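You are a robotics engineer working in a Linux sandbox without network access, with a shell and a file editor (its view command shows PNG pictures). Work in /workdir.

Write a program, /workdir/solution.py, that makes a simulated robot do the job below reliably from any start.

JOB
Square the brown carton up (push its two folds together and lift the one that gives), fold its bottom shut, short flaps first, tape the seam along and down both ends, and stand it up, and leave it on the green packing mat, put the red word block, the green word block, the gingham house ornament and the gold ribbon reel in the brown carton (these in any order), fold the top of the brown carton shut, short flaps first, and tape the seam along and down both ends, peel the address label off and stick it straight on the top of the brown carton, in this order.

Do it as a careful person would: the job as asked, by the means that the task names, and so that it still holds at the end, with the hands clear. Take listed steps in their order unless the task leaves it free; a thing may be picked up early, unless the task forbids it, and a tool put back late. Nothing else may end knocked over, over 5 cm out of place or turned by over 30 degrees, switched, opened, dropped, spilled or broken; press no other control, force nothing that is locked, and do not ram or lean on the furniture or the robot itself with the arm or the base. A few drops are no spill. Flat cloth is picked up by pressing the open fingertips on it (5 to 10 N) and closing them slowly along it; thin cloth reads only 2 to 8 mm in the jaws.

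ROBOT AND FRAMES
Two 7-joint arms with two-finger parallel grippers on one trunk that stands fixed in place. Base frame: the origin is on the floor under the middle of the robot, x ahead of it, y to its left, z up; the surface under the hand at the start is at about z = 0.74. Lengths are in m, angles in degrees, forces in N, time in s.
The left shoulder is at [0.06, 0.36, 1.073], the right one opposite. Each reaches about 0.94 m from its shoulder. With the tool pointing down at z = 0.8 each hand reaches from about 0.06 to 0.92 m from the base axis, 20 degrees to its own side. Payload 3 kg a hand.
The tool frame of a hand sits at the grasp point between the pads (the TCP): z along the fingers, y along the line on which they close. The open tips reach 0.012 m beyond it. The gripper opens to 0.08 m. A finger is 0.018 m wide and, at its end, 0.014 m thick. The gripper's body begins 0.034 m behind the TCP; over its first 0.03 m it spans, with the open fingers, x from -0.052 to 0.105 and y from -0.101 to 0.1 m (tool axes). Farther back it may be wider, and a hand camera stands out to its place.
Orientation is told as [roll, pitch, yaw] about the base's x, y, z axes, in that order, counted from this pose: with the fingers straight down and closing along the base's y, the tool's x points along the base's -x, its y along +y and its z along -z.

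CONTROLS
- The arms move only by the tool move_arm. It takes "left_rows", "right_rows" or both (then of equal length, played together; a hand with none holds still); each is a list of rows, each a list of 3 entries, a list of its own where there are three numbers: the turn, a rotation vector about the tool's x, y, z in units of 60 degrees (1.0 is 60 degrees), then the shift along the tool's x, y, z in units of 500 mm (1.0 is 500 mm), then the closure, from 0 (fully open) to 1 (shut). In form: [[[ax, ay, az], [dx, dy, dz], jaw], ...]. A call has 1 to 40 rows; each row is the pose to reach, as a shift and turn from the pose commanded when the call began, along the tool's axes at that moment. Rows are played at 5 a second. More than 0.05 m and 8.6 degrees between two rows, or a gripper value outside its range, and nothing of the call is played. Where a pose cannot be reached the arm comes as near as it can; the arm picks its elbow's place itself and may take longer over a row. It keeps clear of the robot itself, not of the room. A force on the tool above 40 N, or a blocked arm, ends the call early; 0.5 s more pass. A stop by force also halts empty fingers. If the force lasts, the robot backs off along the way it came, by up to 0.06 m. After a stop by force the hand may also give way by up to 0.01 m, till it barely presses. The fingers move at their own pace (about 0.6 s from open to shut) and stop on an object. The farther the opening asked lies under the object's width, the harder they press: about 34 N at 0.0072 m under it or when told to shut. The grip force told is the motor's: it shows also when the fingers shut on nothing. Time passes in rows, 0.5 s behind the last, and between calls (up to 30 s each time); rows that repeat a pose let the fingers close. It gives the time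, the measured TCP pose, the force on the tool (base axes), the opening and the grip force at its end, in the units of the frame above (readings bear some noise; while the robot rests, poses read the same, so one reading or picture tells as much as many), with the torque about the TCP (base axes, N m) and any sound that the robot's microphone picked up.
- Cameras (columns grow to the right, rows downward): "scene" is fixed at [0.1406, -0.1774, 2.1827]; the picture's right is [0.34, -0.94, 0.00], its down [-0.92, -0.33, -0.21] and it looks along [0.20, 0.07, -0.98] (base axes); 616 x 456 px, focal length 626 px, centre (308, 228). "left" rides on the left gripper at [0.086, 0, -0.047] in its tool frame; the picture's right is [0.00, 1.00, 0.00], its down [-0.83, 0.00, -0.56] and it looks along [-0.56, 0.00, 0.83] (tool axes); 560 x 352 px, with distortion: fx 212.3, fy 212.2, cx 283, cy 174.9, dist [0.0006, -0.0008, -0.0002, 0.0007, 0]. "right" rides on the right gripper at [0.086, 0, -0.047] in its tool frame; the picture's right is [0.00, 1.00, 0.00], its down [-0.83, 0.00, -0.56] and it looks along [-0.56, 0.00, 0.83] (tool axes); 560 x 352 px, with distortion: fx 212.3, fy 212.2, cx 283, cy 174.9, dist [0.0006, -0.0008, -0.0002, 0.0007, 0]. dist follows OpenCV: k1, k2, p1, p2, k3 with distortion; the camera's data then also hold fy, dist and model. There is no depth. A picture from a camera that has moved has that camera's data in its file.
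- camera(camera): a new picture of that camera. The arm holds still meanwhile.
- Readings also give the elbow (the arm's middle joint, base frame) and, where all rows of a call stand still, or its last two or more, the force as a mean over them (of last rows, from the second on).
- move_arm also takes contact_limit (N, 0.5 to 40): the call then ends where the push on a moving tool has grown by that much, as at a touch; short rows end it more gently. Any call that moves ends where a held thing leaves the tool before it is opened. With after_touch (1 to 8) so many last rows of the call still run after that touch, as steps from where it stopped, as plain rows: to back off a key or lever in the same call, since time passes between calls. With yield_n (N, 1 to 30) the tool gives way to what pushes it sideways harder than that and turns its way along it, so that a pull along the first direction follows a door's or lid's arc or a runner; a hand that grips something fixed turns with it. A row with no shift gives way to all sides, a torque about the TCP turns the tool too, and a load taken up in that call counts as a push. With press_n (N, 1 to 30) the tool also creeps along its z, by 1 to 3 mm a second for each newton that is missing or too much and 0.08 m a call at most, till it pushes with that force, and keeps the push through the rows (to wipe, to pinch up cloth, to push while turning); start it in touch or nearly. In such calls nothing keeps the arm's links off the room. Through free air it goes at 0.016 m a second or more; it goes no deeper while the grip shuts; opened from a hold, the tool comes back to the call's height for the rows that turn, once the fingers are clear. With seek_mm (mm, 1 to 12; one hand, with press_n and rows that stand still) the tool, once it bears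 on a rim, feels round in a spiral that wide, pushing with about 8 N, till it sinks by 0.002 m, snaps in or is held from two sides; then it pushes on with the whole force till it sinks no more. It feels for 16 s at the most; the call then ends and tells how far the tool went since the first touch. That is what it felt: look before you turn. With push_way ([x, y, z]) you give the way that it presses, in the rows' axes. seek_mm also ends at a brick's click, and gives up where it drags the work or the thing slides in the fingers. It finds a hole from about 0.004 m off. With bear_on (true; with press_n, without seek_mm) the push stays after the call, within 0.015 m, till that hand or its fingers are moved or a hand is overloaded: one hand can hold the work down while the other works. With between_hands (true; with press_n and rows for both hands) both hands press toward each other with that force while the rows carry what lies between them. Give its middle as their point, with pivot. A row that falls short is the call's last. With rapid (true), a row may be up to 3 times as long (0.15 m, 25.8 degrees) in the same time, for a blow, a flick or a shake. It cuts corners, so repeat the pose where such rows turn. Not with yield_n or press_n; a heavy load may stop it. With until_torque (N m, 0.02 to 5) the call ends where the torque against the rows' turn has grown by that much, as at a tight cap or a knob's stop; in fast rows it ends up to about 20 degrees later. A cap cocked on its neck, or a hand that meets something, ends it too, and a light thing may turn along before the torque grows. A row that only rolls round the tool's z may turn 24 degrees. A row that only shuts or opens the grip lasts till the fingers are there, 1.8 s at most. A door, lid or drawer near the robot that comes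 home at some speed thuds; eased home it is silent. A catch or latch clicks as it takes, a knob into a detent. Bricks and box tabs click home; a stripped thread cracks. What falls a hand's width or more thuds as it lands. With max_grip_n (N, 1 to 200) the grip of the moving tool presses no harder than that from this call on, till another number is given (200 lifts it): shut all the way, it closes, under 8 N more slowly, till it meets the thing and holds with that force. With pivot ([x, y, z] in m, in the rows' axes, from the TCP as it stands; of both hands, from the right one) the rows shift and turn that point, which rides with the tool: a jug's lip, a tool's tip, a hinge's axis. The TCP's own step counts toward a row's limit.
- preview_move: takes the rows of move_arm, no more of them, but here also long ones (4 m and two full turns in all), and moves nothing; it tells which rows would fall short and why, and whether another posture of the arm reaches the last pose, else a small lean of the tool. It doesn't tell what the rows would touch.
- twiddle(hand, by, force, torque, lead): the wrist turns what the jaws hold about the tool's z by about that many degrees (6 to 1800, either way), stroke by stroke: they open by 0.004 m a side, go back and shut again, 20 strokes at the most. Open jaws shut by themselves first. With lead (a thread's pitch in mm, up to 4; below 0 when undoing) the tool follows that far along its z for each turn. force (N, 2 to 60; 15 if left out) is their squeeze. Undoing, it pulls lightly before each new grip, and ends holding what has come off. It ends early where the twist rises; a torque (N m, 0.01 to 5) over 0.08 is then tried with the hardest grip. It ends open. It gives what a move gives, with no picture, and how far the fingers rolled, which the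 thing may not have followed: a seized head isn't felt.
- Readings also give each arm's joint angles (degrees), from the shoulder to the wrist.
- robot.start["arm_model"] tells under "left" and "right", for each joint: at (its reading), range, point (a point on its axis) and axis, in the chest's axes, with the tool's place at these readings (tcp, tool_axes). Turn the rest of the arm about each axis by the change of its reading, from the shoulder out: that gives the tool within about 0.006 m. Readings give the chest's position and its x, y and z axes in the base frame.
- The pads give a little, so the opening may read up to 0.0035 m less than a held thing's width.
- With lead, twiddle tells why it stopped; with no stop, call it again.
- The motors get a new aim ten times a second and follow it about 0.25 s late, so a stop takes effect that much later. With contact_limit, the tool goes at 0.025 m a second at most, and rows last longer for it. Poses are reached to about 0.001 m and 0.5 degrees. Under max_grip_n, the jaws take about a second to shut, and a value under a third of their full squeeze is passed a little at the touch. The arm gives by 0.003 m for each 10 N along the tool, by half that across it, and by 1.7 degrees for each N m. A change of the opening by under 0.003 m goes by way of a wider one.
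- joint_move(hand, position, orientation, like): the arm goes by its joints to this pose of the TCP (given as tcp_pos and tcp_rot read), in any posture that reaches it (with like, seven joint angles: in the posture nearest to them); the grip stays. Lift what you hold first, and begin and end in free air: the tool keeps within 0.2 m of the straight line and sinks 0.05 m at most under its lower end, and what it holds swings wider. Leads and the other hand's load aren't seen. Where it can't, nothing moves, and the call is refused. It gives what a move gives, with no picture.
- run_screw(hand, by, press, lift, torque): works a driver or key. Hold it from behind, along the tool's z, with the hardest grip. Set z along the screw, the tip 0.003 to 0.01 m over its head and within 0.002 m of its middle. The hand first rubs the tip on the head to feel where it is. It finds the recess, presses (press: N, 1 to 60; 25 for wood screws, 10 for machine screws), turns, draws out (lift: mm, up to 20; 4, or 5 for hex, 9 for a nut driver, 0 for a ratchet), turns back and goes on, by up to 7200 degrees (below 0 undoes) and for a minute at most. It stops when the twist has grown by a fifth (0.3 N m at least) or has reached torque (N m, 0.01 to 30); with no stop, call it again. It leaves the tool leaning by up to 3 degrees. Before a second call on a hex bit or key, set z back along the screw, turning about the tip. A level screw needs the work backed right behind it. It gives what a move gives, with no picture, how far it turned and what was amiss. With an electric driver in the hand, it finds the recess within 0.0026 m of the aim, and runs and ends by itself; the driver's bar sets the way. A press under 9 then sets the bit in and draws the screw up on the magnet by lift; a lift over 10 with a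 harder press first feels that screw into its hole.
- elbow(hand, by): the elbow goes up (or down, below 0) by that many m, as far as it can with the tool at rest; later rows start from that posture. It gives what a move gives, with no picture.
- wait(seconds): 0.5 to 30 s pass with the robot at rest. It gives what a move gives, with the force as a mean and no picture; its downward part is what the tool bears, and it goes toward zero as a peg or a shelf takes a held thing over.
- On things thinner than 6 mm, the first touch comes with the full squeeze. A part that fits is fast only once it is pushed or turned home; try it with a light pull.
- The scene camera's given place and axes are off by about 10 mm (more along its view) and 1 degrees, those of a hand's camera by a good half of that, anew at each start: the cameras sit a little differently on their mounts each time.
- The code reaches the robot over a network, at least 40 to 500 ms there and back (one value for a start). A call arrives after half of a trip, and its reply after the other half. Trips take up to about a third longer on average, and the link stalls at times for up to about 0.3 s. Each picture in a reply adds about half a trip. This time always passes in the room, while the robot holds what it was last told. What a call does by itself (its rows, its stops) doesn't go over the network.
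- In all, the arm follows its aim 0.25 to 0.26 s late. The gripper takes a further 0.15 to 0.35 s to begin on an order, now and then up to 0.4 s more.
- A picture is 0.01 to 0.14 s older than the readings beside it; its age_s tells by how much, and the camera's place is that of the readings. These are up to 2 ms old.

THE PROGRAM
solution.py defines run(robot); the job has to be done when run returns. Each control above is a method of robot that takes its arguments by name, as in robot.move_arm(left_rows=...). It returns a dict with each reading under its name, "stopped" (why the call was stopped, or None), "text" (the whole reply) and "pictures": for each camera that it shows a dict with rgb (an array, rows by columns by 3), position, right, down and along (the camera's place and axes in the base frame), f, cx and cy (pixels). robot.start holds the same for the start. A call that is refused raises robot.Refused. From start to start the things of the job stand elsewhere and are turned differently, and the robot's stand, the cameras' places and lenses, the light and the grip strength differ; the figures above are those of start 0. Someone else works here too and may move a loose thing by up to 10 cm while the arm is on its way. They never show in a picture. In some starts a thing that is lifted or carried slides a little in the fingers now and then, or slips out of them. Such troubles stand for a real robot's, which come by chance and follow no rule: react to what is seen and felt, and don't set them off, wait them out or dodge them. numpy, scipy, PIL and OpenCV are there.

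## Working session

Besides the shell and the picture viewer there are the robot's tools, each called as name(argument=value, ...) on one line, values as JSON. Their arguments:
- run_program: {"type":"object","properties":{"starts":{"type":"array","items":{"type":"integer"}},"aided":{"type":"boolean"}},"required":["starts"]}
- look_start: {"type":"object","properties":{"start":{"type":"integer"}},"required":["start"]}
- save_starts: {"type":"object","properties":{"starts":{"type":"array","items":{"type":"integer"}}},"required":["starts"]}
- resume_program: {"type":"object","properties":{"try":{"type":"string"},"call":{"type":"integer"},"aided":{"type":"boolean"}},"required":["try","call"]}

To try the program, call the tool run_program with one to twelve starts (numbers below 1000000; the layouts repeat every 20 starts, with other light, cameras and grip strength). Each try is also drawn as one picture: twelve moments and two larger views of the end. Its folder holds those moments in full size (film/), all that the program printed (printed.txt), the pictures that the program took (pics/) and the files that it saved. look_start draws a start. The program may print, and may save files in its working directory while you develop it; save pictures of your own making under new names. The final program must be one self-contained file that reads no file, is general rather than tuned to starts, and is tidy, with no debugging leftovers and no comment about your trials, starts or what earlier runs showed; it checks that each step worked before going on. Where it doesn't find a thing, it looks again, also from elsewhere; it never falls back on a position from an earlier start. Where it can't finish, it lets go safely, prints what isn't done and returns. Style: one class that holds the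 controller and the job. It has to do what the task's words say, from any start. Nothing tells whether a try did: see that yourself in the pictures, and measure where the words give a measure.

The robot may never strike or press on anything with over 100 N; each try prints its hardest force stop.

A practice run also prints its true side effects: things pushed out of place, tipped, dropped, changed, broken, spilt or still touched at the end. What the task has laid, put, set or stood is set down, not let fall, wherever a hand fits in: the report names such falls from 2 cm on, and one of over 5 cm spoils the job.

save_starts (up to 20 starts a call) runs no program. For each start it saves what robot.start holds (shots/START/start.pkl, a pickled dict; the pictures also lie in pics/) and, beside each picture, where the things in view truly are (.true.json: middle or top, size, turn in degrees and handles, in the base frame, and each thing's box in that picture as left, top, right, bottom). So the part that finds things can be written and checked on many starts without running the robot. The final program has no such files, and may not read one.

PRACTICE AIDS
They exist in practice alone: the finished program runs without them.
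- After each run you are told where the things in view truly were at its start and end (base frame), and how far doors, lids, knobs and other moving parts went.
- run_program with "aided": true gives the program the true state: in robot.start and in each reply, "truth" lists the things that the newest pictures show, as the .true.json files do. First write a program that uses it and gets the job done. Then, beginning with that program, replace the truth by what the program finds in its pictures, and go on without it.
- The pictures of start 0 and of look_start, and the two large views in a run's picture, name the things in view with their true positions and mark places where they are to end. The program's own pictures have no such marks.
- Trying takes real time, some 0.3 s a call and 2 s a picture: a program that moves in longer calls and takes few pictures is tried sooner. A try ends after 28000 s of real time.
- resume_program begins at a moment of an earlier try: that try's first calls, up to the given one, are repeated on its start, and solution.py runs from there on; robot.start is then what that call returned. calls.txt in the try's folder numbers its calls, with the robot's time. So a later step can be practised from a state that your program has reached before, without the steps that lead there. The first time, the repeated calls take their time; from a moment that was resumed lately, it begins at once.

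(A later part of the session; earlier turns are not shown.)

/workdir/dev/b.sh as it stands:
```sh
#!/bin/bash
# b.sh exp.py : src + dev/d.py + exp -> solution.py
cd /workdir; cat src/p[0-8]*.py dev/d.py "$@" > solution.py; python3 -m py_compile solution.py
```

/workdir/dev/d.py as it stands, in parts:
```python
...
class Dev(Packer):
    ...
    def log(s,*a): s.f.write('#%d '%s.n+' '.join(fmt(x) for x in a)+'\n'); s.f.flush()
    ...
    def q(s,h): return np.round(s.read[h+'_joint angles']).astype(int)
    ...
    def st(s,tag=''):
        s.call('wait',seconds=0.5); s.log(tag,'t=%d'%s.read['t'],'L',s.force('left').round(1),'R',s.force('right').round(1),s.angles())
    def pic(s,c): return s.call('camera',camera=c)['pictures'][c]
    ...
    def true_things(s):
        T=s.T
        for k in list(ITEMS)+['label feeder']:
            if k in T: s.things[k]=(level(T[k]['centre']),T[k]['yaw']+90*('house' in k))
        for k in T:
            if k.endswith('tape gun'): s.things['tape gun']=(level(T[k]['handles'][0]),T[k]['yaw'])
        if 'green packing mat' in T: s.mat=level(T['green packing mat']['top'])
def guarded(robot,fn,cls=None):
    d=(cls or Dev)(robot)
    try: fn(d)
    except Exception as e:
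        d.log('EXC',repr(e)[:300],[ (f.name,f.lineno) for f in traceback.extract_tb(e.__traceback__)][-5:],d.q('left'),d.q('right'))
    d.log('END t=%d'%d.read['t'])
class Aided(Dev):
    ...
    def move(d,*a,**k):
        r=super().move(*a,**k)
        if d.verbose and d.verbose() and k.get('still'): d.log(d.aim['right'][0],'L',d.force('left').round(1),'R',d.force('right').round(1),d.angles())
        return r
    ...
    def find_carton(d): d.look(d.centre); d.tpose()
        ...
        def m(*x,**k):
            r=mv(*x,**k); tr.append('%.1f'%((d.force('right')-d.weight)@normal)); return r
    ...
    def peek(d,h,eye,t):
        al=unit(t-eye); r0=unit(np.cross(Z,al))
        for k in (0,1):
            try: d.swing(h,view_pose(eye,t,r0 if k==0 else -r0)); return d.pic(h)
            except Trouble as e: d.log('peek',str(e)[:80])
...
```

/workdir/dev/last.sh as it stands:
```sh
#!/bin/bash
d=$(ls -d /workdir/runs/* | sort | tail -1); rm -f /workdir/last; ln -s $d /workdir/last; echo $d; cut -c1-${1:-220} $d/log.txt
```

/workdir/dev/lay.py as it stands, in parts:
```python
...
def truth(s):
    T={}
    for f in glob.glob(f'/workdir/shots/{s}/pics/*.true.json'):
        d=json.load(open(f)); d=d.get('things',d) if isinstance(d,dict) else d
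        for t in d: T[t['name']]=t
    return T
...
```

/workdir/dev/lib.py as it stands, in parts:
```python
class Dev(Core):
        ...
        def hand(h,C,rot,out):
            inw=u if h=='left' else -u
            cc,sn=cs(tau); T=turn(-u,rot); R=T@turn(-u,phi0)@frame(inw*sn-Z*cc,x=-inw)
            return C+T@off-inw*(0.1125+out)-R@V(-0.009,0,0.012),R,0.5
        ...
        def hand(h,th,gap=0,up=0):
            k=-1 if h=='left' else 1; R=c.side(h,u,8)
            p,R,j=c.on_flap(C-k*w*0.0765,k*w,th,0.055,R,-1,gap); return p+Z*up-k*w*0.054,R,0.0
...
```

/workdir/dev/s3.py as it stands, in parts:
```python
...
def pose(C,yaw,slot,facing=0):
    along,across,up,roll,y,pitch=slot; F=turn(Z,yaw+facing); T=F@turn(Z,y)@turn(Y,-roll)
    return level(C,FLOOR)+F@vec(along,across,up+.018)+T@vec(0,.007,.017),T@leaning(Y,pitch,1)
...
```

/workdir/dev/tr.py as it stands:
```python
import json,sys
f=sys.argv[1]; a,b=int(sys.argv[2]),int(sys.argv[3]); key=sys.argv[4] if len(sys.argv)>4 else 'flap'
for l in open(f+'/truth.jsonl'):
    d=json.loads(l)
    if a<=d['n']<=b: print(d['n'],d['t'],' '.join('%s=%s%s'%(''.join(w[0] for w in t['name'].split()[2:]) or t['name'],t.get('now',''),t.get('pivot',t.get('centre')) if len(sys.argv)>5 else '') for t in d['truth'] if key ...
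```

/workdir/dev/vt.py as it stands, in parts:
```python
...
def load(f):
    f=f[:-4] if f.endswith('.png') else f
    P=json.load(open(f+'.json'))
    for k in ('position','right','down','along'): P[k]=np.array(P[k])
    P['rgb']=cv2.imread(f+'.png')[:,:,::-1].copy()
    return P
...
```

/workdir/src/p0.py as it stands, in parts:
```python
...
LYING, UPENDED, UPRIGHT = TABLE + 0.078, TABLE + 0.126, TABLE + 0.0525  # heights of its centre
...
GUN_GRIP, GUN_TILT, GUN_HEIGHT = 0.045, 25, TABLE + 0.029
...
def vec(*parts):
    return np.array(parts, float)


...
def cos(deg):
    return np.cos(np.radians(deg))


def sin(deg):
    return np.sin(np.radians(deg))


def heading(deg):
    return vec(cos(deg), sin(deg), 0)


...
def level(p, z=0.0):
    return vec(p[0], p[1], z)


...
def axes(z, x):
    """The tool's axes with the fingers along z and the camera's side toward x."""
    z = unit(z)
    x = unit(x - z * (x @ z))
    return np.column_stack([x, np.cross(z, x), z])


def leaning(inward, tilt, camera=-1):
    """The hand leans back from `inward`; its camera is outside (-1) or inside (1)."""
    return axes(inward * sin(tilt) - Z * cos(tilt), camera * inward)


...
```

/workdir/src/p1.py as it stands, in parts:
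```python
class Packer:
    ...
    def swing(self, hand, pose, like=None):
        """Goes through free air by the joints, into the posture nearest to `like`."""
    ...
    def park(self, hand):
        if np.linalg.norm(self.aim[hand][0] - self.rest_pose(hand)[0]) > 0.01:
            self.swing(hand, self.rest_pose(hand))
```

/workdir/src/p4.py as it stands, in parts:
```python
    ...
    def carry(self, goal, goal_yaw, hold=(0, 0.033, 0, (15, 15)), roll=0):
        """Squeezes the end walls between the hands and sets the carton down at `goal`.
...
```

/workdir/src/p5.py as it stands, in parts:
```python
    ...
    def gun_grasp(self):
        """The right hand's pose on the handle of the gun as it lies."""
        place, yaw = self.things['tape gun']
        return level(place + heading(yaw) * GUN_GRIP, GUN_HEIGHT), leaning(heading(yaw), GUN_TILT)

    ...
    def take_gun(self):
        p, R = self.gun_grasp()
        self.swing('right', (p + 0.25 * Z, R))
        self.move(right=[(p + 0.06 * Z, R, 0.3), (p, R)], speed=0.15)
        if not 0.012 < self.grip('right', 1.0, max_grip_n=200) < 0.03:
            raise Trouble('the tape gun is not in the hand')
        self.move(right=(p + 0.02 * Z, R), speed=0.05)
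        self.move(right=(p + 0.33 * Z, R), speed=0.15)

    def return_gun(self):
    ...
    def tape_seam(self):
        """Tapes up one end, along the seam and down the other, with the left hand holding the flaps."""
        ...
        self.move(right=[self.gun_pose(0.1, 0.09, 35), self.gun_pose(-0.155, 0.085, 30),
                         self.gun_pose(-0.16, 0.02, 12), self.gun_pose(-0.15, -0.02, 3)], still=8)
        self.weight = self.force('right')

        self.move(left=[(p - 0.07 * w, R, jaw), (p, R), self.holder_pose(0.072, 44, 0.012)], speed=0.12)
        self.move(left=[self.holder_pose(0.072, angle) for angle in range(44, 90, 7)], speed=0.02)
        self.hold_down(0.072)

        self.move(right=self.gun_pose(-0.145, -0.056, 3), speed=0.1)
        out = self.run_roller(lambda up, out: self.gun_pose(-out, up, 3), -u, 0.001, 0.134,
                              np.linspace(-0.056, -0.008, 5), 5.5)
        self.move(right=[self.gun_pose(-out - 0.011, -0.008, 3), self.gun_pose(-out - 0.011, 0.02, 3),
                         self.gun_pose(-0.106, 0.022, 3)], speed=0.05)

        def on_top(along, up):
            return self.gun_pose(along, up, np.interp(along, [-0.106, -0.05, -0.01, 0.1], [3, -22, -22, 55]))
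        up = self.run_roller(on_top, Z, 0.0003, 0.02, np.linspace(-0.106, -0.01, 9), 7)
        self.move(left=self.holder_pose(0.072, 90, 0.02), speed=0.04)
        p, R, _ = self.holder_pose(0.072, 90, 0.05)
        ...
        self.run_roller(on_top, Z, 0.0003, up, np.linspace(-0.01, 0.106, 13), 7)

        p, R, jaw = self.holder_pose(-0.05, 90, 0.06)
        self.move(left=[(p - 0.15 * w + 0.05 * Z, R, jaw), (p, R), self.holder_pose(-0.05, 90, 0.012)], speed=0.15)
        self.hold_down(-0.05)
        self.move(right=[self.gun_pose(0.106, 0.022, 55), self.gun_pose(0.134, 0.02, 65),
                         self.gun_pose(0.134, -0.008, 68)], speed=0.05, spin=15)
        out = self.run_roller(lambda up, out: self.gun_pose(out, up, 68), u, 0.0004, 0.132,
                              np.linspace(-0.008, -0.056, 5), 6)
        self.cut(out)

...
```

```bash
cd /workdir; python3 - <<'E'
import json
for r,rng in (('043_start0',(44,72)),('051_start0',(103,132))):
    print(r)
    for l in open('runs/%s/truth.jsonl'%r):
        d=json.loads(l)
        if rng[0]<=d['n']<=rng[1]:
            for t in d['truth']:
                if 'tape' in t['name']: print(d['n'],{k:v for k,v in t.items() if k not in('box','boxes')})
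E
ls runs/051_start0 runs/051_start0/film; cat runs/051_start0/printed.txt | tail -5
```

```text
043_start0
44 {'name': 'red tape gun', 'centre': [0.491, -0.519, 0.769], 'size': [0.307, 0.125, 0.058], 'yaw': 24.0, 'tilt': 0, 'foot_top_z': [0.74, 0.798], 'handles': [[0.413, -0.573, 0.769]]}
45 {'name': 'red tape gun', 'centre': [0.491, -0.519, 0.769], 'size': [0.307, 0.125, 0.058], 'yaw': 24.0, 'tilt': 0, 'foot_top_z': [0.74, 0.798], 'handles': [[0.413, -0.573, 0.769]]}
46 {'name': 'red tape gun', 'centre': [0.492, -0.518, 0.77], 'size': [0.307, 0.125, 0.058], 'yaw': 24.0, 'tilt': 2, 'foot_top_z': [0.736, 0.805], 'handles': [[0.414, -0.572, 0.767]]}
47 {'name': 'red tape gun', 'centre': [0.494, -0.518, 0.77], 'size': [0.307, 0.125, 0.058], 'yaw': 24.0, 'tilt': 1, 'foot_top_z': [0.737, 0.803], 'handles': [[0.415, -0.572, 0.768]]}
48 {'name': 'red tape gun', 'centre': [0.494, -0.518, 0.788], 'size': [0.307, 0.125, 0.058], 'yaw': 24.0, 'tilt': 2, 'foot_top_z': [0.754, 0.822], 'handles': [[0.415, -0.572, 0.785]]}
49 {'name': 'red tape gun', 'centre': [0.495, -0.517, 1.099], 'size': [0.307, 0.125, 0.058], 'yaw': 24.0, 'tilt': 2, 'foot_top_z': [1.065, 1.133], 'handles': [[0.416, -0.571, 1.096]]}
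50 {'name': 'red tape gun', 'centre': [0.494, -0.517, 1.1], 'size': [0.307, 0.125, 0.058], 'yaw': 24.0, 'tilt': 2, 'foot_top_z': [1.066, 1.134], 'handles': [[0.416, -0.57, 1.097]]}
51 {'name': 'red tape gun', 'centre': [0.494, -0.516, 1.1], 'size': [0.307, 0.125, 0.058], 'yaw': 24.0, 'tilt': 2, 'foot_top_z': [1.066, 1.134], 'handles': [[0.416, -0.57, 1.097]]}
52 {'name': 'red tape gun', 'centre': [0.693, -0.019, 1.049], 'size': [0.307, 0.125, 0.058], 'yaw': 4.0, 'tilt': 88, 'foot_top_z': [0.892, 1.207], 'handles': [[0.673, -0.029, 1.142]]}
53 {'name': 'red tape gun', 'centre': [0.693, -0.018, 1.05], 'size': [0.307, 0.125, 0.058], 'yaw': 4.0, 'tilt': 88, 'foot_top_z': [0.892, 1.207], 'handles': [[0.673, -0.029, 1.142]]}
54 {'name': 'red tape gun', 'centre': [0.693, -0.018, 1.05], 'size': [0.307, 0.125, 0.058], 'yaw': 4.0, 'tilt': 88, 'foot_top_z': [0.892, 1.207], 'handles': [[0.673, -0.029, 1.142]]}
55 {'name': 'red tape gun', 'centre': [0.693, -0.018, 1.05], 'size': [0.307, 0.125, 0.058], 'yaw': 4.0, 'tilt': 88, 'foot_top_z': [0.892, 1.207], 'handles': [[0.673, -0.029, 1.142]]}
56 {'name': 'red tape gun', 'centre': [0.693, -0.018, 1.05], 'size': [0.307, 0.125, 0.058], 'yaw': 4.0, 'tilt': 88, 'foot_top_z': [0.892, 1.207], 'handles': [[0.673, -0.029, 1.142]]}
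57 {'name': 'red tape gun', 'centre': [0.69, -0.024, 1.012], 'size': [0.307, 0.125, 0.058], 'yaw': 4.0, 'tilt': 88, 'foot_top_z': [0.854, 1.169], 'handles': [[0.67, -0.034, 1.104]]}
58 {'name': 'red tape gun', 'centre': [0.681, -0.03, 1.011], 'size': [0.307, 0.125, 0.058], 'yaw': 4.0, 'tilt': 88, 'foot_top_z': [0.854, 1.169], 'handles': [[0.661, -0.04, 1.104]]}
59 {'name': 'red tape gun', 'centre': [0.679, -0.031, 1.011], 'size': [0.307, 0.125, 0.058], 'yaw': 4.0, 'tilt': 88, 'foot_top_z': [0.853, 1.168], 'handles': [[0.659, -0.041, 1.103]]}
60 {'name': 'red tape gun', 'centre': [0.677, -0.031, 1.01], 'size': [0.307, 0.125, 0.058], 'yaw': 4.0, 'tilt': 88, 'foot_top_z': [0.853, 1.168], 'handles': [[0.657, -0.041, 1.103]]}
61 {'name': 'red tape gun', 'centre': [0.677, -0.032, 1.011], 'size': [0.307, 0.125, 0.058], 'yaw': 4.0, 'tilt': 88, 'foot_top_z': [0.853, 1.168], 'handles': [[0.656, -0.042, 1.103]]}
62 {'name': 'red tape gun', 'centre': [0.675, -0.032, 1.011], 'size': [0.307, 0.125, 0.058], 'yaw': 8.0, 'tilt': 88, 'foot_top_z': [0.853, 1.169], 'handles': [[0.654, -0.043, 1.103]]}
63 {'name': 'red tape gun', 'centre': [0.675, -0.033, 1.011], 'size': [0.307, 0.125, 0.058], 'yaw': 11.0, 'tilt': 88, 'foot_top_z': [0.852, 1.169], 'handles': [[0.653, -0.044, 1.103]]}
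64 {'name': 'red tape gun', 'centre': [0.674, -0.034, 1.011], 'size': [0.307, 0.125, 0.058], 'yaw': 13.0, 'tilt': 88, 'foot_top_z': [0.852, 1.169], 'handles': [[0.652, -0.045, 1.102]]}
65 {'name': 'red tape gun', 'centre': [0.673, -0.035, 1.011], 'size': [0.307, 0.125, 0.058], 'yaw': 15.0, 'tilt': 88, 'foot_top_z': [0.852, 1.17], 'handles': [[0.65, -0.047, 1.103]]}
66 {'name': 'red tape gun', 'centre': [0.673, -0.036, 1.024], 'size': [0.307, 0.125, 0.058], 'yaw': 16.0, 'tilt': 88, 'foot_top_z': [0.864, 1.183], 'handles': [[0.65, -0.048, 1.115]]}
67 {'name': 'red tape gun', 'centre': [0.672, -0.035, 1.035], 'size': [0.307, 0.125, 0.058], 'yaw': 16.0, 'tilt': 88, 'foot_top_z': [0.876, 1.195], 'handles': [[0.649, -0.048, 1.127]]}
68 {'name': 'red tape gun', 'centre': [0.672, -0.035, 1.047], 'size': [0.307, 0.125, 0.058], 'yaw': 16.0, 'tilt': 88, 'foot_top_z': [0.888, 1.207], 'handles': [[0.649, -0.048, 1.139]]}
69 {'name': 'red tape gun', 'centre': [0.67, -0.036, 1.06], 'size': [0.307, 0.125, 0.058], 'yaw': 17.0, 'tilt': 88, 'foot_top_z': [0.9, 1.22], 'handles': [[0.647, -0.049, 1.151]]}
70 {'name': 'red tape gun', 'centre': [0.657, -0.046, 1.088], 'size': [0.307, 0.125, 0.058], 'yaw': 1.0, 'tilt': 88, 'foot_top_z': [0.931, 1.246], 'handles': [[0.637, -0.056, 1.181]]}
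71 {'name': 'red tape gun', 'centre': [0.657, -0.046, 1.086], 'size': [0.307, 0.125, 0.058], 'yaw': 2.0, 'tilt': 88, 'foot_top_z': [0.929, 1.244], 'handles': [[0.637, -0.056, 1.179]]}
72 {'name': 'red tape gun', 'centre': [0.658, -0.046, 1.085], 'size': [0.307, 0.125, 0.058], 'yaw': 2.0, 'tilt': 88, 'foot_top_z': [0.927, 1.242], 'handles': [[0.638, -0.056, 1.177]]}
051_start0
103 {'name': 'red tape gun', 'centre': [0.494, -0.518, 0.769], 'size': [0.307, 0.125, 0.058], 'yaw': 24.0, 'tilt': 0, 'foot_top_z': [0.74, 0.798], 'handles': [[0.416, -0.571, 0.769]]}
104 {'name': 'red tape gun', 'centre': [0.494, -0.518, 0.769], 'size': [0.307, 0.125, 0.058], 'yaw': 24.0, 'tilt': 0, 'foot_top_z': [0.74, 0.798], 'handles': [[0.416, -0.571, 0.769]]}
105 {'name': 'red tape gun', 'centre': [0.493, -0.518, 0.772], 'size': [0.307, 0.125, 0.058], 'yaw': 24.0, 'tilt': 5, 'foot_top_z': [0.729, 0.816], 'handles': [[0.415, -0.572, 0.764]]}
106 {'name': 'red tape gun', 'centre': [0.494, -0.518, 0.772], 'size': [0.307, 0.125, 0.058], 'yaw': 24.0, 'tilt': 5, 'foot_top_z': [0.729, 0.815], 'handles': [[0.416, -0.573, 0.764]]}
107 {'name': 'red tape gun', 'centre': [0.492, -0.518, 0.792], 'size': [0.307, 0.125, 0.058], 'yaw': 24.0, 'tilt': 6, 'foot_top_z': [0.748, 0.836], 'handles': [[0.414, -0.571, 0.783]]}
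108 {'name': 'red tape gun', 'centre': [0.491, -0.518, 1.102], 'size': [0.307, 0.125, 0.058], 'yaw': 24.0, 'tilt': 6, 'foot_top_z': [1.057, 1.147], 'handles': [[0.413, -0.572, 1.092]]}
109 {'name': 'red tape gun', 'centre': [0.491, -0.518, 1.102], 'size': [0.307, 0.125, 0.058], 'yaw': 24.0, 'tilt': 6, 'foot_top_z': [1.057, 1.147], 'handles': [[0.413, -0.572, 1.092]]}
110 {'name': 'red tape gun', 'centre': [0.703, -0.015, 0.978], 'size': [0.307, 0.125, 0.058], 'yaw': -27.0, 'tilt': 84, 'foot_top_z': [0.819, 1.137], 'handles': [[0.679, -0.02, 1.07]]}
111 {'name': 'red tape gun', 'centre': [0.703, -0.015, 0.978], 'size': [0.307, 0.125, 0.058], 'yaw': -27.0, 'tilt': 84, 'foot_top_z': [0.819, 1.137], 'handles': [[0.679, -0.02, 1.07]]}
112 {'name': 'red tape gun', 'centre': [0.703, -0.014, 0.978], 'size': [0.307, 0.125, 0.058], 'yaw': -27.0, 'tilt': 84, 'foot_top_z': [0.819, 1.137], 'handles': [[0.679, -0.02, 1.07]]}
113 {'name': 'red tape gun', 'centre': [0.703, -0.014, 0.978], 'size': [0.307, 0.125, 0.058], 'yaw': -27.0, 'tilt': 84, 'foot_top_z': [0.819, 1.137], 'handles': [[0.679, -0.02, 1.07]]}
114 {'name': 'red tape gun', 'centre': [0.703, -0.014, 0.978], 'size': [0.307, 0.125, 0.058], 'yaw': -27.0, 'tilt': 84, 'foot_top_z': [0.819, 1.137], 'handles': [[0.679, -0.02, 1.07]]}
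115 {'name': 'red tape gun', 'centre': [0.698, -0.016, 0.941], 'size': [0.307, 0.125, 0.058], 'yaw': -26.0, 'tilt': 84, 'foot_top_z': [0.782, 1.099], 'handles': [[0.674, -0.022, 1.032]]}
116 {'name': 'red tape gun', 'centre': [0.689, -0.024, 0.941], 'size': [0.307, 0.125, 0.058], 'yaw': -27.0, 'tilt': 84, 'foot_top_z': [0.782, 1.1], 'handles': [[0.665, -0.03, 1.033]]}
117 {'name': 'red tape gun', 'centre': [0.687, -0.025, 0.942], 'size': [0.307, 0.125, 0.058], 'yaw': -27.0, 'tilt': 84, 'foot_top_z': [0.783, 1.101], 'handles': [[0.664, -0.03, 1.034]]}
118 {'name': 'red tape gun', 'centre': [0.686, -0.026, 0.942], 'size': [0.307, 0.125, 0.058], 'yaw': -27.0, 'tilt': 84, 'foot_top_z': [0.783, 1.101], 'handles': [[0.662, -0.032, 1.034]]}
119 {'name': 'red tape gun', 'centre': [0.684, -0.028, 0.942], 'size': [0.307, 0.125, 0.058], 'yaw': -26.0, 'tilt': 84, 'foot_top_z': [0.783, 1.101], 'handles': [[0.66, -0.033, 1.034]]}
120 {'name': 'red tape gun', 'centre': [0.683, -0.029, 0.943], 'size': [0.307, 0.125, 0.058], 'yaw': -22.0, 'tilt': 84, 'foot_top_z': [0.783, 1.102], 'handles': [[0.658, -0.035, 1.034]]}
121 {'name': 'red tape gun', 'centre': [0.682, -0.029, 0.942], 'size': [0.307, 0.125, 0.058], 'yaw': -20.0, 'tilt': 84, 'foot_top_z': [0.782, 1.101], 'handles': [[0.657, -0.035, 1.033]]}
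122 {'name': 'red tape gun', 'centre': [0.681, -0.029, 0.942], 'size': [0.307, 0.125, 0.058], 'yaw': -17.0, 'tilt': 84, 'foot_top_z': [0.782, 1.102], 'handles': [[0.655, -0.036, 1.033]]}
123 {'name': 'red tape gun', 'centre': [0.68, -0.03, 0.954], 'size': [0.307, 0.125, 0.058], 'yaw': -15.0, 'tilt': 84, 'foot_top_z': [0.794, 1.115], 'handles': [[0.654, -0.037, 1.046]]}
124 {'name': 'red tape gun', 'centre': [0.68, -0.03, 0.967], 'size': [0.307, 0.125, 0.058], 'yaw': -16.0, 'tilt': 84, 'foot_top_z': [0.807, 1.127], 'handles': [[0.655, -0.036, 1.058]]}
125 {'name': 'red tape gun', 'centre': [0.68, -0.03, 0.967], 'size': [0.307, 0.125, 0.058], 'yaw': -14.0, 'tilt': 84, 'foot_top_z': [0.806, 1.127], 'handles': [[0.654, -0.038, 1.058]]}
126 {'name': 'red tape gun', 'centre': [0.679, -0.031, 0.98], 'size': [0.307, 0.125, 0.058], 'yaw': -13.0, 'tilt': 84, 'foot_top_z': [0.819, 1.14], 'handles': [[0.653, -0.038, 1.071]]}
127 {'name': 'red tape gun', 'centre': [0.679, -0.032, 0.991], 'size': [0.307, 0.125, 0.058], 'yaw': -18.0, 'tilt': 84, 'foot_top_z': [0.831, 1.152], 'handles': [[0.654, -0.038, 1.083]]}
128 {'name': 'red tape gun', 'centre': [0.678, -0.033, 0.993], 'size': [0.307, 0.125, 0.058], 'yaw': -15.0, 'tilt': 84, 'foot_top_z': [0.832, 1.153], 'handles': [[0.652, -0.04, 1.084]]}
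129 {'name': 'red tape gun', 'centre': [0.677, -0.034, 0.993], 'size': [0.307, 0.125, 0.058], 'yaw': -14.0, 'tilt': 84, 'foot_top_z': [0.833, 1.154], 'handles': [[0.651, -0.041, 1.084]]}
130 {'name': 'red tape gun', 'centre': [0.667, -0.041, 1.02], 'size': [0.307, 0.125, 0.058], 'yaw': -28.0, 'tilt': 84, 'foot_top_z': [0.861, 1.179], 'handles': [[0.643, -0.046, 1.112]]}
131 {'name': 'red tape gun', 'centre': [0.667, -0.04, 1.018], 'size': [0.307, 0.125, 0.058], 'yaw': -28.0, 'tilt': 84, 'foot_top_z': [0.86, 1.177], 'handles': [[0.643, -0.045, 1.11]]}
132 {'name': 'red tape gun', 'centre': [0.667, -0.04, 1.016], 'size': [0.307, 0.125, 0.058], 'yaw': -28.0, 'tilt': 84, 'foot_top_z': [0.857, 1.174], 'handles': [[0.644, -0.045, 1.108]]}
runs/051_start0:
calls.txt
film
film.png
log.txt
p002_scene.json
p002_scene.png
p004_right.json
p004_right.png
p007_left.json
p007_left.png
p022_left.json
p022_left.png
p031_right.json
p031_right.png
p041_left.json
p041_left.png
p043_left.json
p043_left.png
p052_right.json
p052_right.png
p062_left.json
p062_left.png
p075_right.json
p075_right.png
p090_right.json
p090_right.png
p101_right.json
p101_right.png
p208_right.json
p208_right.png
p223_right.json
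p223_right.png
pics
printed.txt
solution.py
truth.jsonl

runs/051_start0/film:
00_756s.png
01_795s.png
02_840s.png
03_855s.png
04_901s.png
05_950s.png
06_1058s.png
07_1116s.png
08_1176s.png
09_1239s.png
10_1305s.png
11_1364s.png
```

```bash
cd /workdir; python3 - <<'E'
import re
s=open('src/p5.py').read()
s=s.replace("""        p, R = self.gun_grasp()
        self.swing('right', (p + 0.25 * Z, R))
        self.move(right=[(p + 0.06 * Z, R, 0.3), (p, R)], speed=0.15)
""","""        \"\"\"Comes down behind the handle and slides up to it, till its tail rests against the hand.\"\"\"
        place, yaw = self.things['tape gun']
        ahead = heading(yaw)
        self.things['tape gun'] = place + 0.003 * ahead, yaw
        p, R = self.gun_grasp()
        self.swing('right', (p - 0.018 * ahead + 0.25 * Z, R))
        self.move(right=[(p - 0.018 * ahead + 0.06 * Z, R, 0.3), (p - 0.018 * ahead, R)], speed=0.15)
        self.move(right=(p, R), speed=0.02)
""")
open('src/p5.py','w').write(s)
E
cat >> dev/d.py <<'E'
def gunrel(d,tag=''):
    t=d.T['red tape gun']; p,R=d.pose('right'); G=R@leaning(X,GUN_TILT).T
    h=G.T@(vec(*t['handles'][0])-p); c=G.T@(vec(*t['centre'])-p)
    d.log('gun',tag,'handle',(h*1000).round(1),'centre',(c*1000).round(1),t['tilt'],d.read['right_grip_width'],d.read['right_grip_force'])
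E
cat > dev/x3.py <<'E'
def job(d):
    d.mat=vec(0.466,-0.185,0); d.u=heading(-143.9); d.centre=vec(0.547,-0.125,UPRIGHT); d.pic('scene'); d.true_things()
    g=d.grip
    def grip(h,j,**k):
        gunrel(d,'pre'); r=g(h,j,**k); gunrel(d,'post'); return r
    d.grip=grip
    d.take_gun(); gunrel(d,'up'); d.pic('right')
    d.tape_seam(); d.st('taped'); gunrel(d,'after'); d.pic('right'); d.park('left'); d.return_gun(); d.find_carton()
    d.carry(level(d.mat+vec(0.03,0.02,0),UPRIGHT),-90); d.find_carton(); d.park('right'); d.st('LABEL')
def run(robot): guarded(robot,job,Aided)
E
dev/b.sh dev/x3.py
```

```text
(no output)
```

resume_program(try="051_start0", call=499, aided=true)

```text
start 0: the program ran to its end; ended at 1355 s after 120 calls; force stops 0; side effects: none; picture: runs/052_start0/film.png
truly, at the start (base frame, m): green packing mat top [0.466, -0.185, 0.74], turned -90.0 degrees; red word block middle [0.48, 0.197, 0.758], turned 6.0 degrees; brown carton inside top [0.416, -0.161, 0.818], turned -80.0 degrees; green word block middle [0.363, 0.28, 0.758], turned -130.0 degrees; gingham house ornament middle [0.381, 0.039, 0.751], turned -166.0 degrees; gold ribbon reel middle [0.38, 0.152, 0.754], turned 53.0 degrees; address label middle [0.611, 0.14, 0.815], turned -110.0 degrees; label feeder middle [0.647, 0.127, 0.777], turned -110.0 degrees; brown carton back top flap middle [0.574, -0.286, 0.751], turned to 0.0 degrees (shut 90.0, open 0.0); brown carton back wall middle [0.486, -0.301, 0.751], turned to 178.0 degrees (shut 90.0, open 0.0); red tape gun middle [0.491, -0.519, 0.769], turned 24.0 degrees; brown carton back bottom flap middle [0.399, -0.316, 0.751], turned to 0.0 degrees (shut 90.0, open 0.0); brown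 carton front top flap middle [0.548, -0.138, 0.742], turned to 0.0 degrees (shut 90.0, open 0.0); carton leaflet middle [0.868, -0.276, 0.873], turned -83.0 degrees; brown carton left top flap middle [0.538, -0.104, 0.748], turned to 0.0 degrees (shut 90.0, open 0.0); brown carton left wall middle [0.454, -0.119, 0.748], turned to 2.0 degrees (shut 90.0, open 0.0)
truly, at the end (base frame, m): brown carton middle [0.573, -0.164, 0.792], turned -90.0 degrees; green packing mat top [0.466, -0.185, 0.74], turned -90.0 degrees; red word block middle [0.491, -0.194, 0.764], turned 0.0 degrees; brown carton inside top [0.497, -0.164, 0.748], turned -90.0 degrees; green word block middle [0.497, -0.138, 0.764], turned -169.0 degrees; gingham house ornament middle [0.5, -0.167, 0.793], turned 90.0 degrees; gold ribbon reel middle [0.502, -0.163, 0.818], turned -41.0 degrees; address label middle [0.611, 0.14, 0.815], turned -110.0 degrees; red tape gun middle [0.501, -0.513, 0.769], turned 24.0 degrees; label feeder middle [0.647, 0.127, 0.777], turned -110.0 degrees; brown carton right top flap middle [0.497, -0.238, 0.836], turned to 94.7 degrees (shut 90.0, open 0.0); brown carton right wall middle [0.496, -0.276, 0.792], turned to 89.7 degrees (shut 90.0, open 0.0); brown carton left top flap middle [0.497, -0.091, 0.837], turned to 93.1 degrees (shut 90.0, open 0.0); brown carton left wall middle [0.497, -0.053, 0.792], turned to 89.7 degrees (shut 90.0, open 0.0); brown carton back top flap middle [0.458, -0.165, 0.843], turned to 90.5 degrees (shut 90.0, open 0.0); red t-shirt middle [0.427, -0.862, 0.762], its own corners (two of the hem, then the upper outer ends) [[0.483, -0.817, 0.756], [0.48, -0.849, 0.741], [0.423, -0.834, 0.741], [0.48, -0.966, 0.741]], the middle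 of its top edge [0.392, -0.878, 0.744], 23% lying open
truly, parts that move: brown carton back top flap turns from 90 (shut) to 0 (open) degrees: 0 at the start, -47.1 to 90.6 on the way, 90.5 at the end; brown carton back wall turns from 90 (shut) to 0 (open) degrees: 178 at the start, 90.2 to 178 on the way, 90.3 at the end; brown carton back bottom flap turns from 90 (shut) to 0 (open) degrees: 0 at the start, 0 to 90.1 on the way, 90 at the end; brown carton front top flap turns from 90 (shut) to 0 (open) degrees: 0 at the start, -47.1 to 90.6 on the way, 90.5 at the end; brown carton left top flap turns from 90 (shut) to 0 (open) degrees: 0 at the start, -48.1 to 150.2 on the way, 93.1 at the end; brown carton left wall turns from 90 (shut) to 0 (open) degrees: 2 at the start, 2 to 89.8 on the way, 89.7 at the end; brown carton right top flap turns from 90 (shut) to 0 (open) degrees: -49 at the start, -49 to 160 on the way, 94.7 at the end; brown carton right wall turns from 90 (shut) to 0 (open) degrees: 89.8 at the start, 89.7 to 89.8 on the way, 89.7 at the end
```

```bash
cd /workdir; dev/last.sh
```

```text
/workdir/runs/052_start0
#4 gun pre handle [-39.8,0.1,-0.8] centre [53.4,17.4,-0.5] 0 0.056 0.200
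#5 gun post handle [-40.,0.,-1.1] centre [53.3,17.2,-0.6] 0 0.022 33.900
#7 gun up handle [-40.5,-0.1,-0.4] centre [53.7,16.8,-0.6] 0 0.022 33.900
#22  ! heard: rip
#25  ! heard: snap, rip
#26  ! heard: rip
#27  ! heard: rip
#28 roller -0.2 -0.1 -0.5 0.5 1.7 2.9 3.8 4.1 5.1 4.8 5.2 5.0 5.7 bbf=90 btf=90 bw=90 ftf=90 rbf=89 rtf=94 rw=89 [-4,42,24,78,45,89,56]
#28   offset 0.117 0.022
#36  ! heard: rip
#37  ! heard: rip
#41  ! heard: rip
#43  ! heard: rip
#46  ! heard: rip
#47  ! heard: rip
#50 roller 0.3 0.1 0.2 0.1 0.2 1.5 6.3 9.1 4.0 5.8 7.4 4.5 6.6 7.3 5.2 6.6 8.0 5.2 4.6 6.7 7.8 bbf=90 btf=90 bw=90 ftf=90 rbf=89 rtf=94 rw=89 [-1,46,20,71,41,102,82]
#50   offset 0.005 0.022
#55  ! heard: rip
#57  ! heard: rip
#59  ! heard: rip
#62  ! heard: rip
#64  ! heard: rip
#67  ! heard: rip
#70 roller 7.7 7.7 9.3 10.0 8.3 9.8 4.8 7.1 8.7 9.6 8.3 4.0 6.1 7.1 5.2 7.2 5.5 7.0 bbf=90 btf=90 bw=90 ftf=90 ltf=93 rtf=94 rw=89 [-26,-8,7,156,55,96,-32]
#70   offset 0.007 0.022
#81  ! heard: rip
#83  ! heard: rip
#86  ! heard: rip
#87  ! heard: snap, rip
#88 roller 0.1 0.0 -0.1 0.3 -0.0 1.8 3.9 5.3 6.0 4.6 5.8 5.6 4.7 5.8 btf=90 bw=90 ftf=90 lbf=89 ltf=93 lw=89 rtf=94 [-27,11,3,156,52,88,-59]
#88   offset 0.118 0.022
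#89  ! heard: snap
#93 taped t=1297 L [0.,0.2,0.1] R [0.1,0.,-4.] btf=90 bw=90 ftf=90 lbf=89 ltf=93 lw=89 rtf=94
#93 gun after handle [-39.9,0.5,-0.6] centre [53.9,17.5,-0.8] 90 0.022 33.700
#98 gun pre handle [-38.9,0.4,-0.6] centre [53.9,17.1,-1.1] 0 0.022 34.000
#99 gun post handle [-39.4,0.1,-0.1] centre [53.9,17.7,0.2] 0 0.056 0.100
#103 true [0.548,-0.126,0.792] -143.931 off [0.808,-0.567,0.] spread 1.9 bbf=90 btf=90 bw=90 ftf=90 ltf=93 lw=89 rtf=94 rw=89
#118 true [0.497,-0.165,0.792] -90.000 off [0.7,0.4,0.] spread 1.0 bbf=90 btf=90 bw=90 ftf=90 ltf=93 lw=89 rtf=94 rw=89
#120 LABEL t=1355 L [0.2,-0.2,-0.] R [0.2,-0.1,-0.1] btf=90 ltf=93 lw=89 rtf=94 rw=89
#120 END t=1355
```

```bash
cd /workdir; ls last/ last/film; python3 dev/tr.py last 20 28 'tape' x | cut -c1-200; dev/m 2 1.5 p103_right.png p118_right.png p008_right.png p094_right.png
```

```text
last/:
calls.txt
film
film.png
log.txt
p001_scene.json
p001_scene.png
p008_right.json
p008_right.png
p094_right.json
p094_right.png
p103_right.json
p103_right.png
p118_right.json
p118_right.png
pics
printed.txt
solution.py
truth.jsonl

last/film:
00_851s.png
01_897s.png
02_945s.png
03_996s.png
04_1050s.png
05_1090s.png
06_1090s.png
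07_1149s.png
08_1211s.png
09_1275s.png
10_1344s.png
11_1355s.png
20 1136.9 g=[0.681, -0.026, 0.934]
21 1138.8 g=[0.68, -0.026, 0.934]
22 1140.7 g=[0.679, -0.027, 0.935]
23 1142.7 g=[0.678, -0.027, 0.935]
24 1144.5 g=[0.678, -0.028, 0.935]
25 1146.8 g=[0.677, -0.028, 0.948]
26 1149.1 g=[0.677, -0.028, 0.959]
27 1151.3 g=[0.676, -0.029, 0.972]
28 1153.6 g=[0.676, -0.03, 0.983]
```

View /workdir/view/a.png

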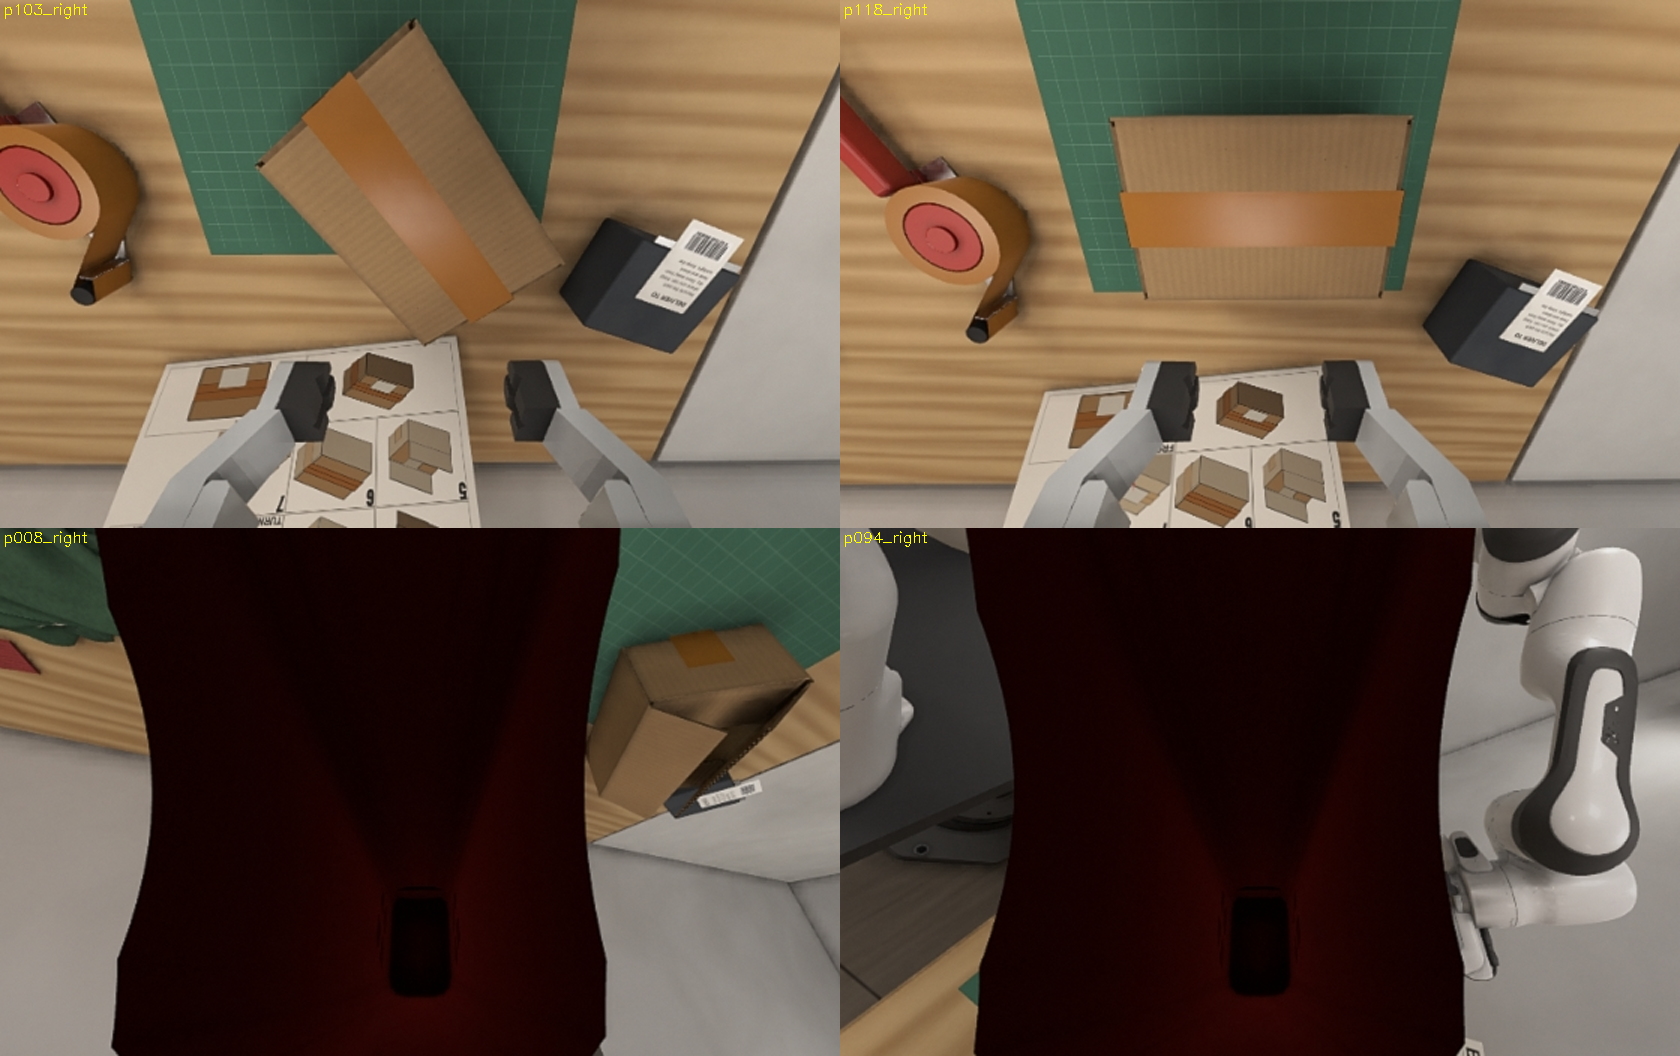

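View /workdir/runs/052_start0/film.png

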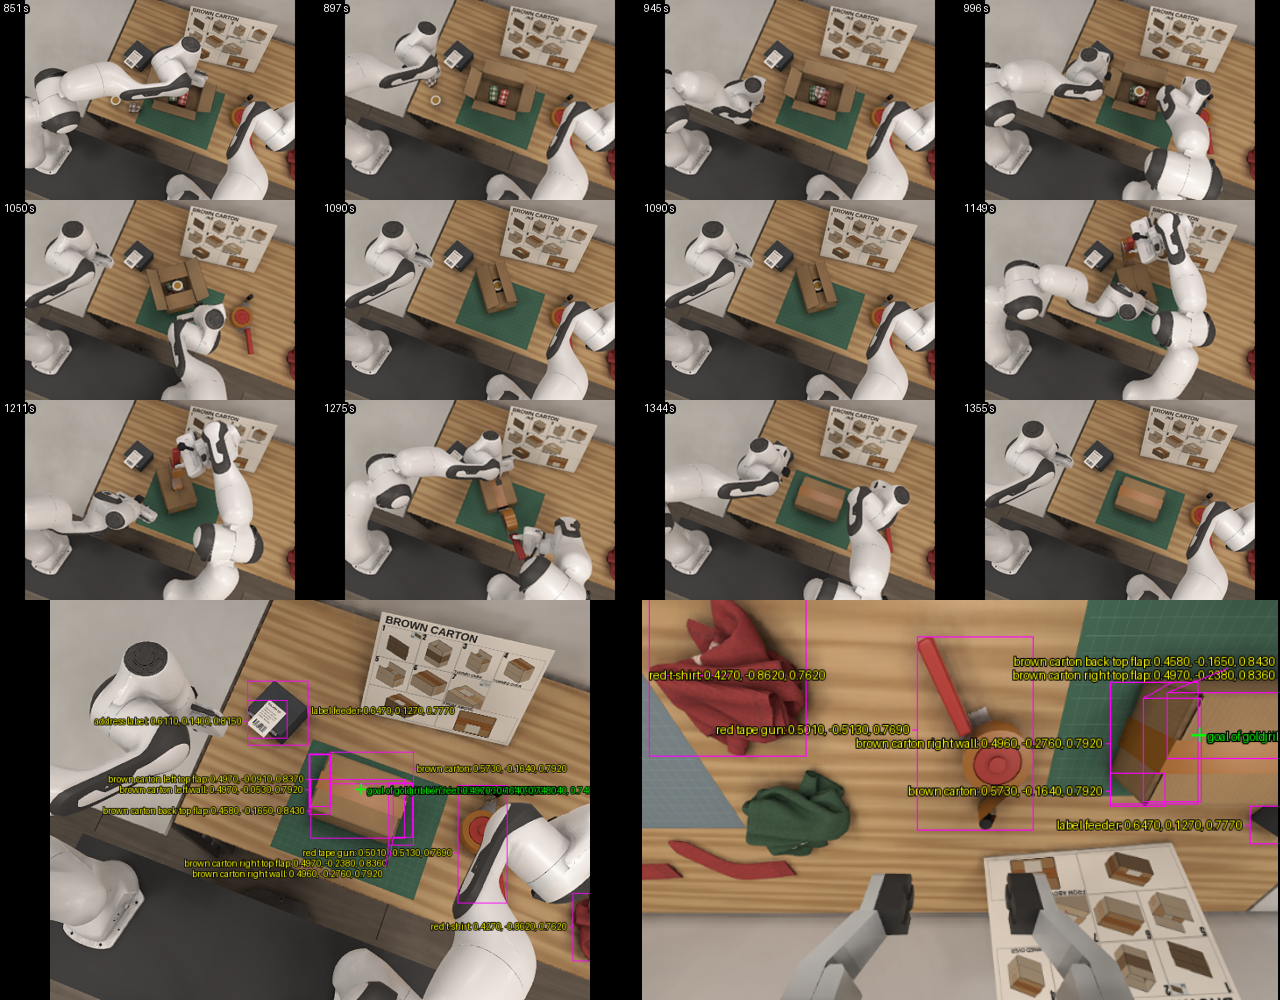

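```bash
cd /workdir; python3 - <<'E'
import json,glob,pickle
import numpy as np
for s in range(20):
    T={}
    for f in glob.glob('shots/%d/pics/*.true.json'%s):
        d=json.load(open(f)); d=d if isinstance(d,list) else d.get('things',d)
        for t in d: T[t['name']]=t
    l=T.get('address label'); f=T.get('label feeder'); m=T.get('green packing mat')
    print(s, l and (l['centre'],l['yaw'],l['size']), f and (f['centre'],f['size']), m and m['top'])
E
sed -i 's/-0.145, -0.056, 3/-0.145, -0.047, 3/; s/np.linspace(-0.056, -0.008, 5)/np.linspace(-0.047, -0.008, 5)/; s/np.linspace(-0.008, -0.056, 5)/np.linspace(-0.008, -0.047, 5)/' src/p5.py
cat > dev/x4.py <<'E'
def lab(d,tag):
    t=d.T['address label']; p,R=d.pose('left'); d.log(tag,{k:v for k,v in t.items() if k not in('box','name')},'tool',(R.T@(vec(*t['centre'])-p)*1000).round(1),d.read['left_grip_width'],vec(*d.read['left_contact_force']),d.T['label feeder']['centre'])
def job(d):
    d.mat=vec(0.466,-0.185,0); d.u=heading(-90); d.centre=vec(0.497,-0.165,UPRIGHT); d.pic('scene'); d.true_things()
    d.peek('right',vec(0.47,-0.40,0.9),vec(0.497,-0.27,0.79))
    t=d.T['address label']; a=heading(t['yaw']+90); c=vec(*t['centre']); s=np.cross(Z,a)
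    tip=c-a*0.023
    eye=tip-s*0.14+Z*0.1
    d.peek('right',eye,tip)
    R=axes(a*cos(45)-Z*sin(45),s); p=tip-0.012*R[:,2]
    d.swing('left',(p-0.05*a+0.12*Z,R)); d.log(d.q('left'))
    d.move(left=[(p-0.05*a,R,0.6)],speed=0.1); d.pic('left'); d.move(left=(p,R),speed=0.03); lab(d,'at'); d.pic('right'); d.pic('left')
    d.grip('left',1.0,max_grip_n=200); lab(d,'shut'); d.pic('right')
    for k in (0.01,0.025,0.05,0.08):
        d.move(left=(p-k*R[:,2],R),speed=0.02,still=3); lab(d,'pull')
        if k>0.02: d.pic('right')
    d.pic('left'); d.st('HELD')
def run(robot): guarded(robot,job,Aided)
E
dev/b.sh dev/x4.py
```

```text
0 ([0.611, 0.14, 0.815], -110.0, [0.06, 0.09, 0.0]) ([0.647, 0.127, 0.777], [0.12, 0.118, 0.075]) [0.466, -0.185, 0.74]
1 ([0.633, 0.122, 0.815], -73.0, [0.06, 0.09, 0.0]) ([0.669, 0.133, 0.777], [0.12, 0.118, 0.075]) [0.466, -0.185, 0.74]
2 ([0.654, 0.127, 0.815], -86.0, [0.06, 0.09, 0.0]) ([0.692, 0.129, 0.777], [0.12, 0.118, 0.075]) [0.516, -0.135, 0.74]
3 ([0.723, 0.031, 0.815], -75.0, [0.06, 0.09, 0.0]) ([0.76, 0.041, 0.777], [0.12, 0.118, 0.075]) [0.516, -0.235, 0.74]
4 ([0.663, 0.166, 0.815], -90.0, [0.06, 0.09, 0.0]) None [0.566, -0.185, 0.74]
5 ([0.68, 0.126, 0.815], -60.0, [0.06, 0.09, 0.0]) ([0.713, 0.145, 0.777], [0.12, 0.118, 0.075]) [0.466, -0.135, 0.74]
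6 ([0.633, 0.108, 0.815], -59.0, [0.06, 0.09, 0.0]) ([0.666, 0.127, 0.777], [0.12, 0.118, 0.075]) [0.466, -0.185, 0.74]
7 ([0.578, 0.225, 0.815], -94.0, [0.06, 0.09, 0.0]) ([0.616, 0.222, 0.777], [0.12, 0.118, 0.075]) [0.466, -0.085, 0.74]
8 ([0.702, 0.217, 0.815], -126.0, [0.06, 0.09, 0.0]) None [0.516, -0.085, 0.74]
9 ([0.693, 0.223, 0.815], -82.0, [0.06, 0.09, 0.0]) None [0.516, -0.085, 0.74]
10 ([0.726, 0.142, 0.815], -93.0, [0.06, 0.09, 0.0]) ([0.764, 0.141, 0.777], [0.12, 0.118, 0.075]) [0.566, -0.185, 0.74]
11 ([0.684, 0.115, 0.815], -90.0, [0.06, 0.09, 0.0]) ([0.722, 0.115, 0.777], [0.12, 0.118, 0.075]) [0.566, -0.185, 0.74]
12 ([0.705, 0.226, 0.815], -75.0, [0.06, 0.09, 0.0]) None [0.566, -0.085, 0.74]
13 ([0.584, 0.115, 0.815], -90.0, [0.06, 0.09, 0.0]) ([0.622, 0.115, 0.777], [0.12, 0.118, 0.075]) [0.466, -0.185, 0.74]
14 ([0.584, 0.165, 0.815], -90.0, [0.06, 0.09, 0.0]) ([0.622, 0.165, 0.777], [0.12, 0.118, 0.075]) [0.466, -0.135, 0.74]
15 ([0.584, 0.165, 0.815], -90.0, [0.06, 0.09, 0.0]) ([0.622, 0.165, 0.777], [0.12, 0.118, 0.075]) [0.466, -0.135, 0.74]
16 ([0.666, 0.026, 0.815], -71.0, [0.06, 0.09, 0.0]) ([0.702, 0.038, 0.777], [0.12, 0.118, 0.075]) [0.466, -0.235, 0.74]
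17 ([0.672, 0.14, 0.815], -106.0, [0.06, 0.09, 0.0]) ([0.708, 0.13, 0.777], [0.12, 0.118, 0.075]) [0.466, -0.135, 0.74]
18 ([0.545, 0.09, 0.815], -79.0, [0.06, 0.09, 0.0]) ([0.582, 0.098, 0.777], [0.12, 0.118, 0.075]) [0.466, -0.185, 0.74]
19 ([0.696, 0.066, 0.815], -85.0, [0.06, 0.09, 0.0]) None [0.566, -0.185, 0.74]
```

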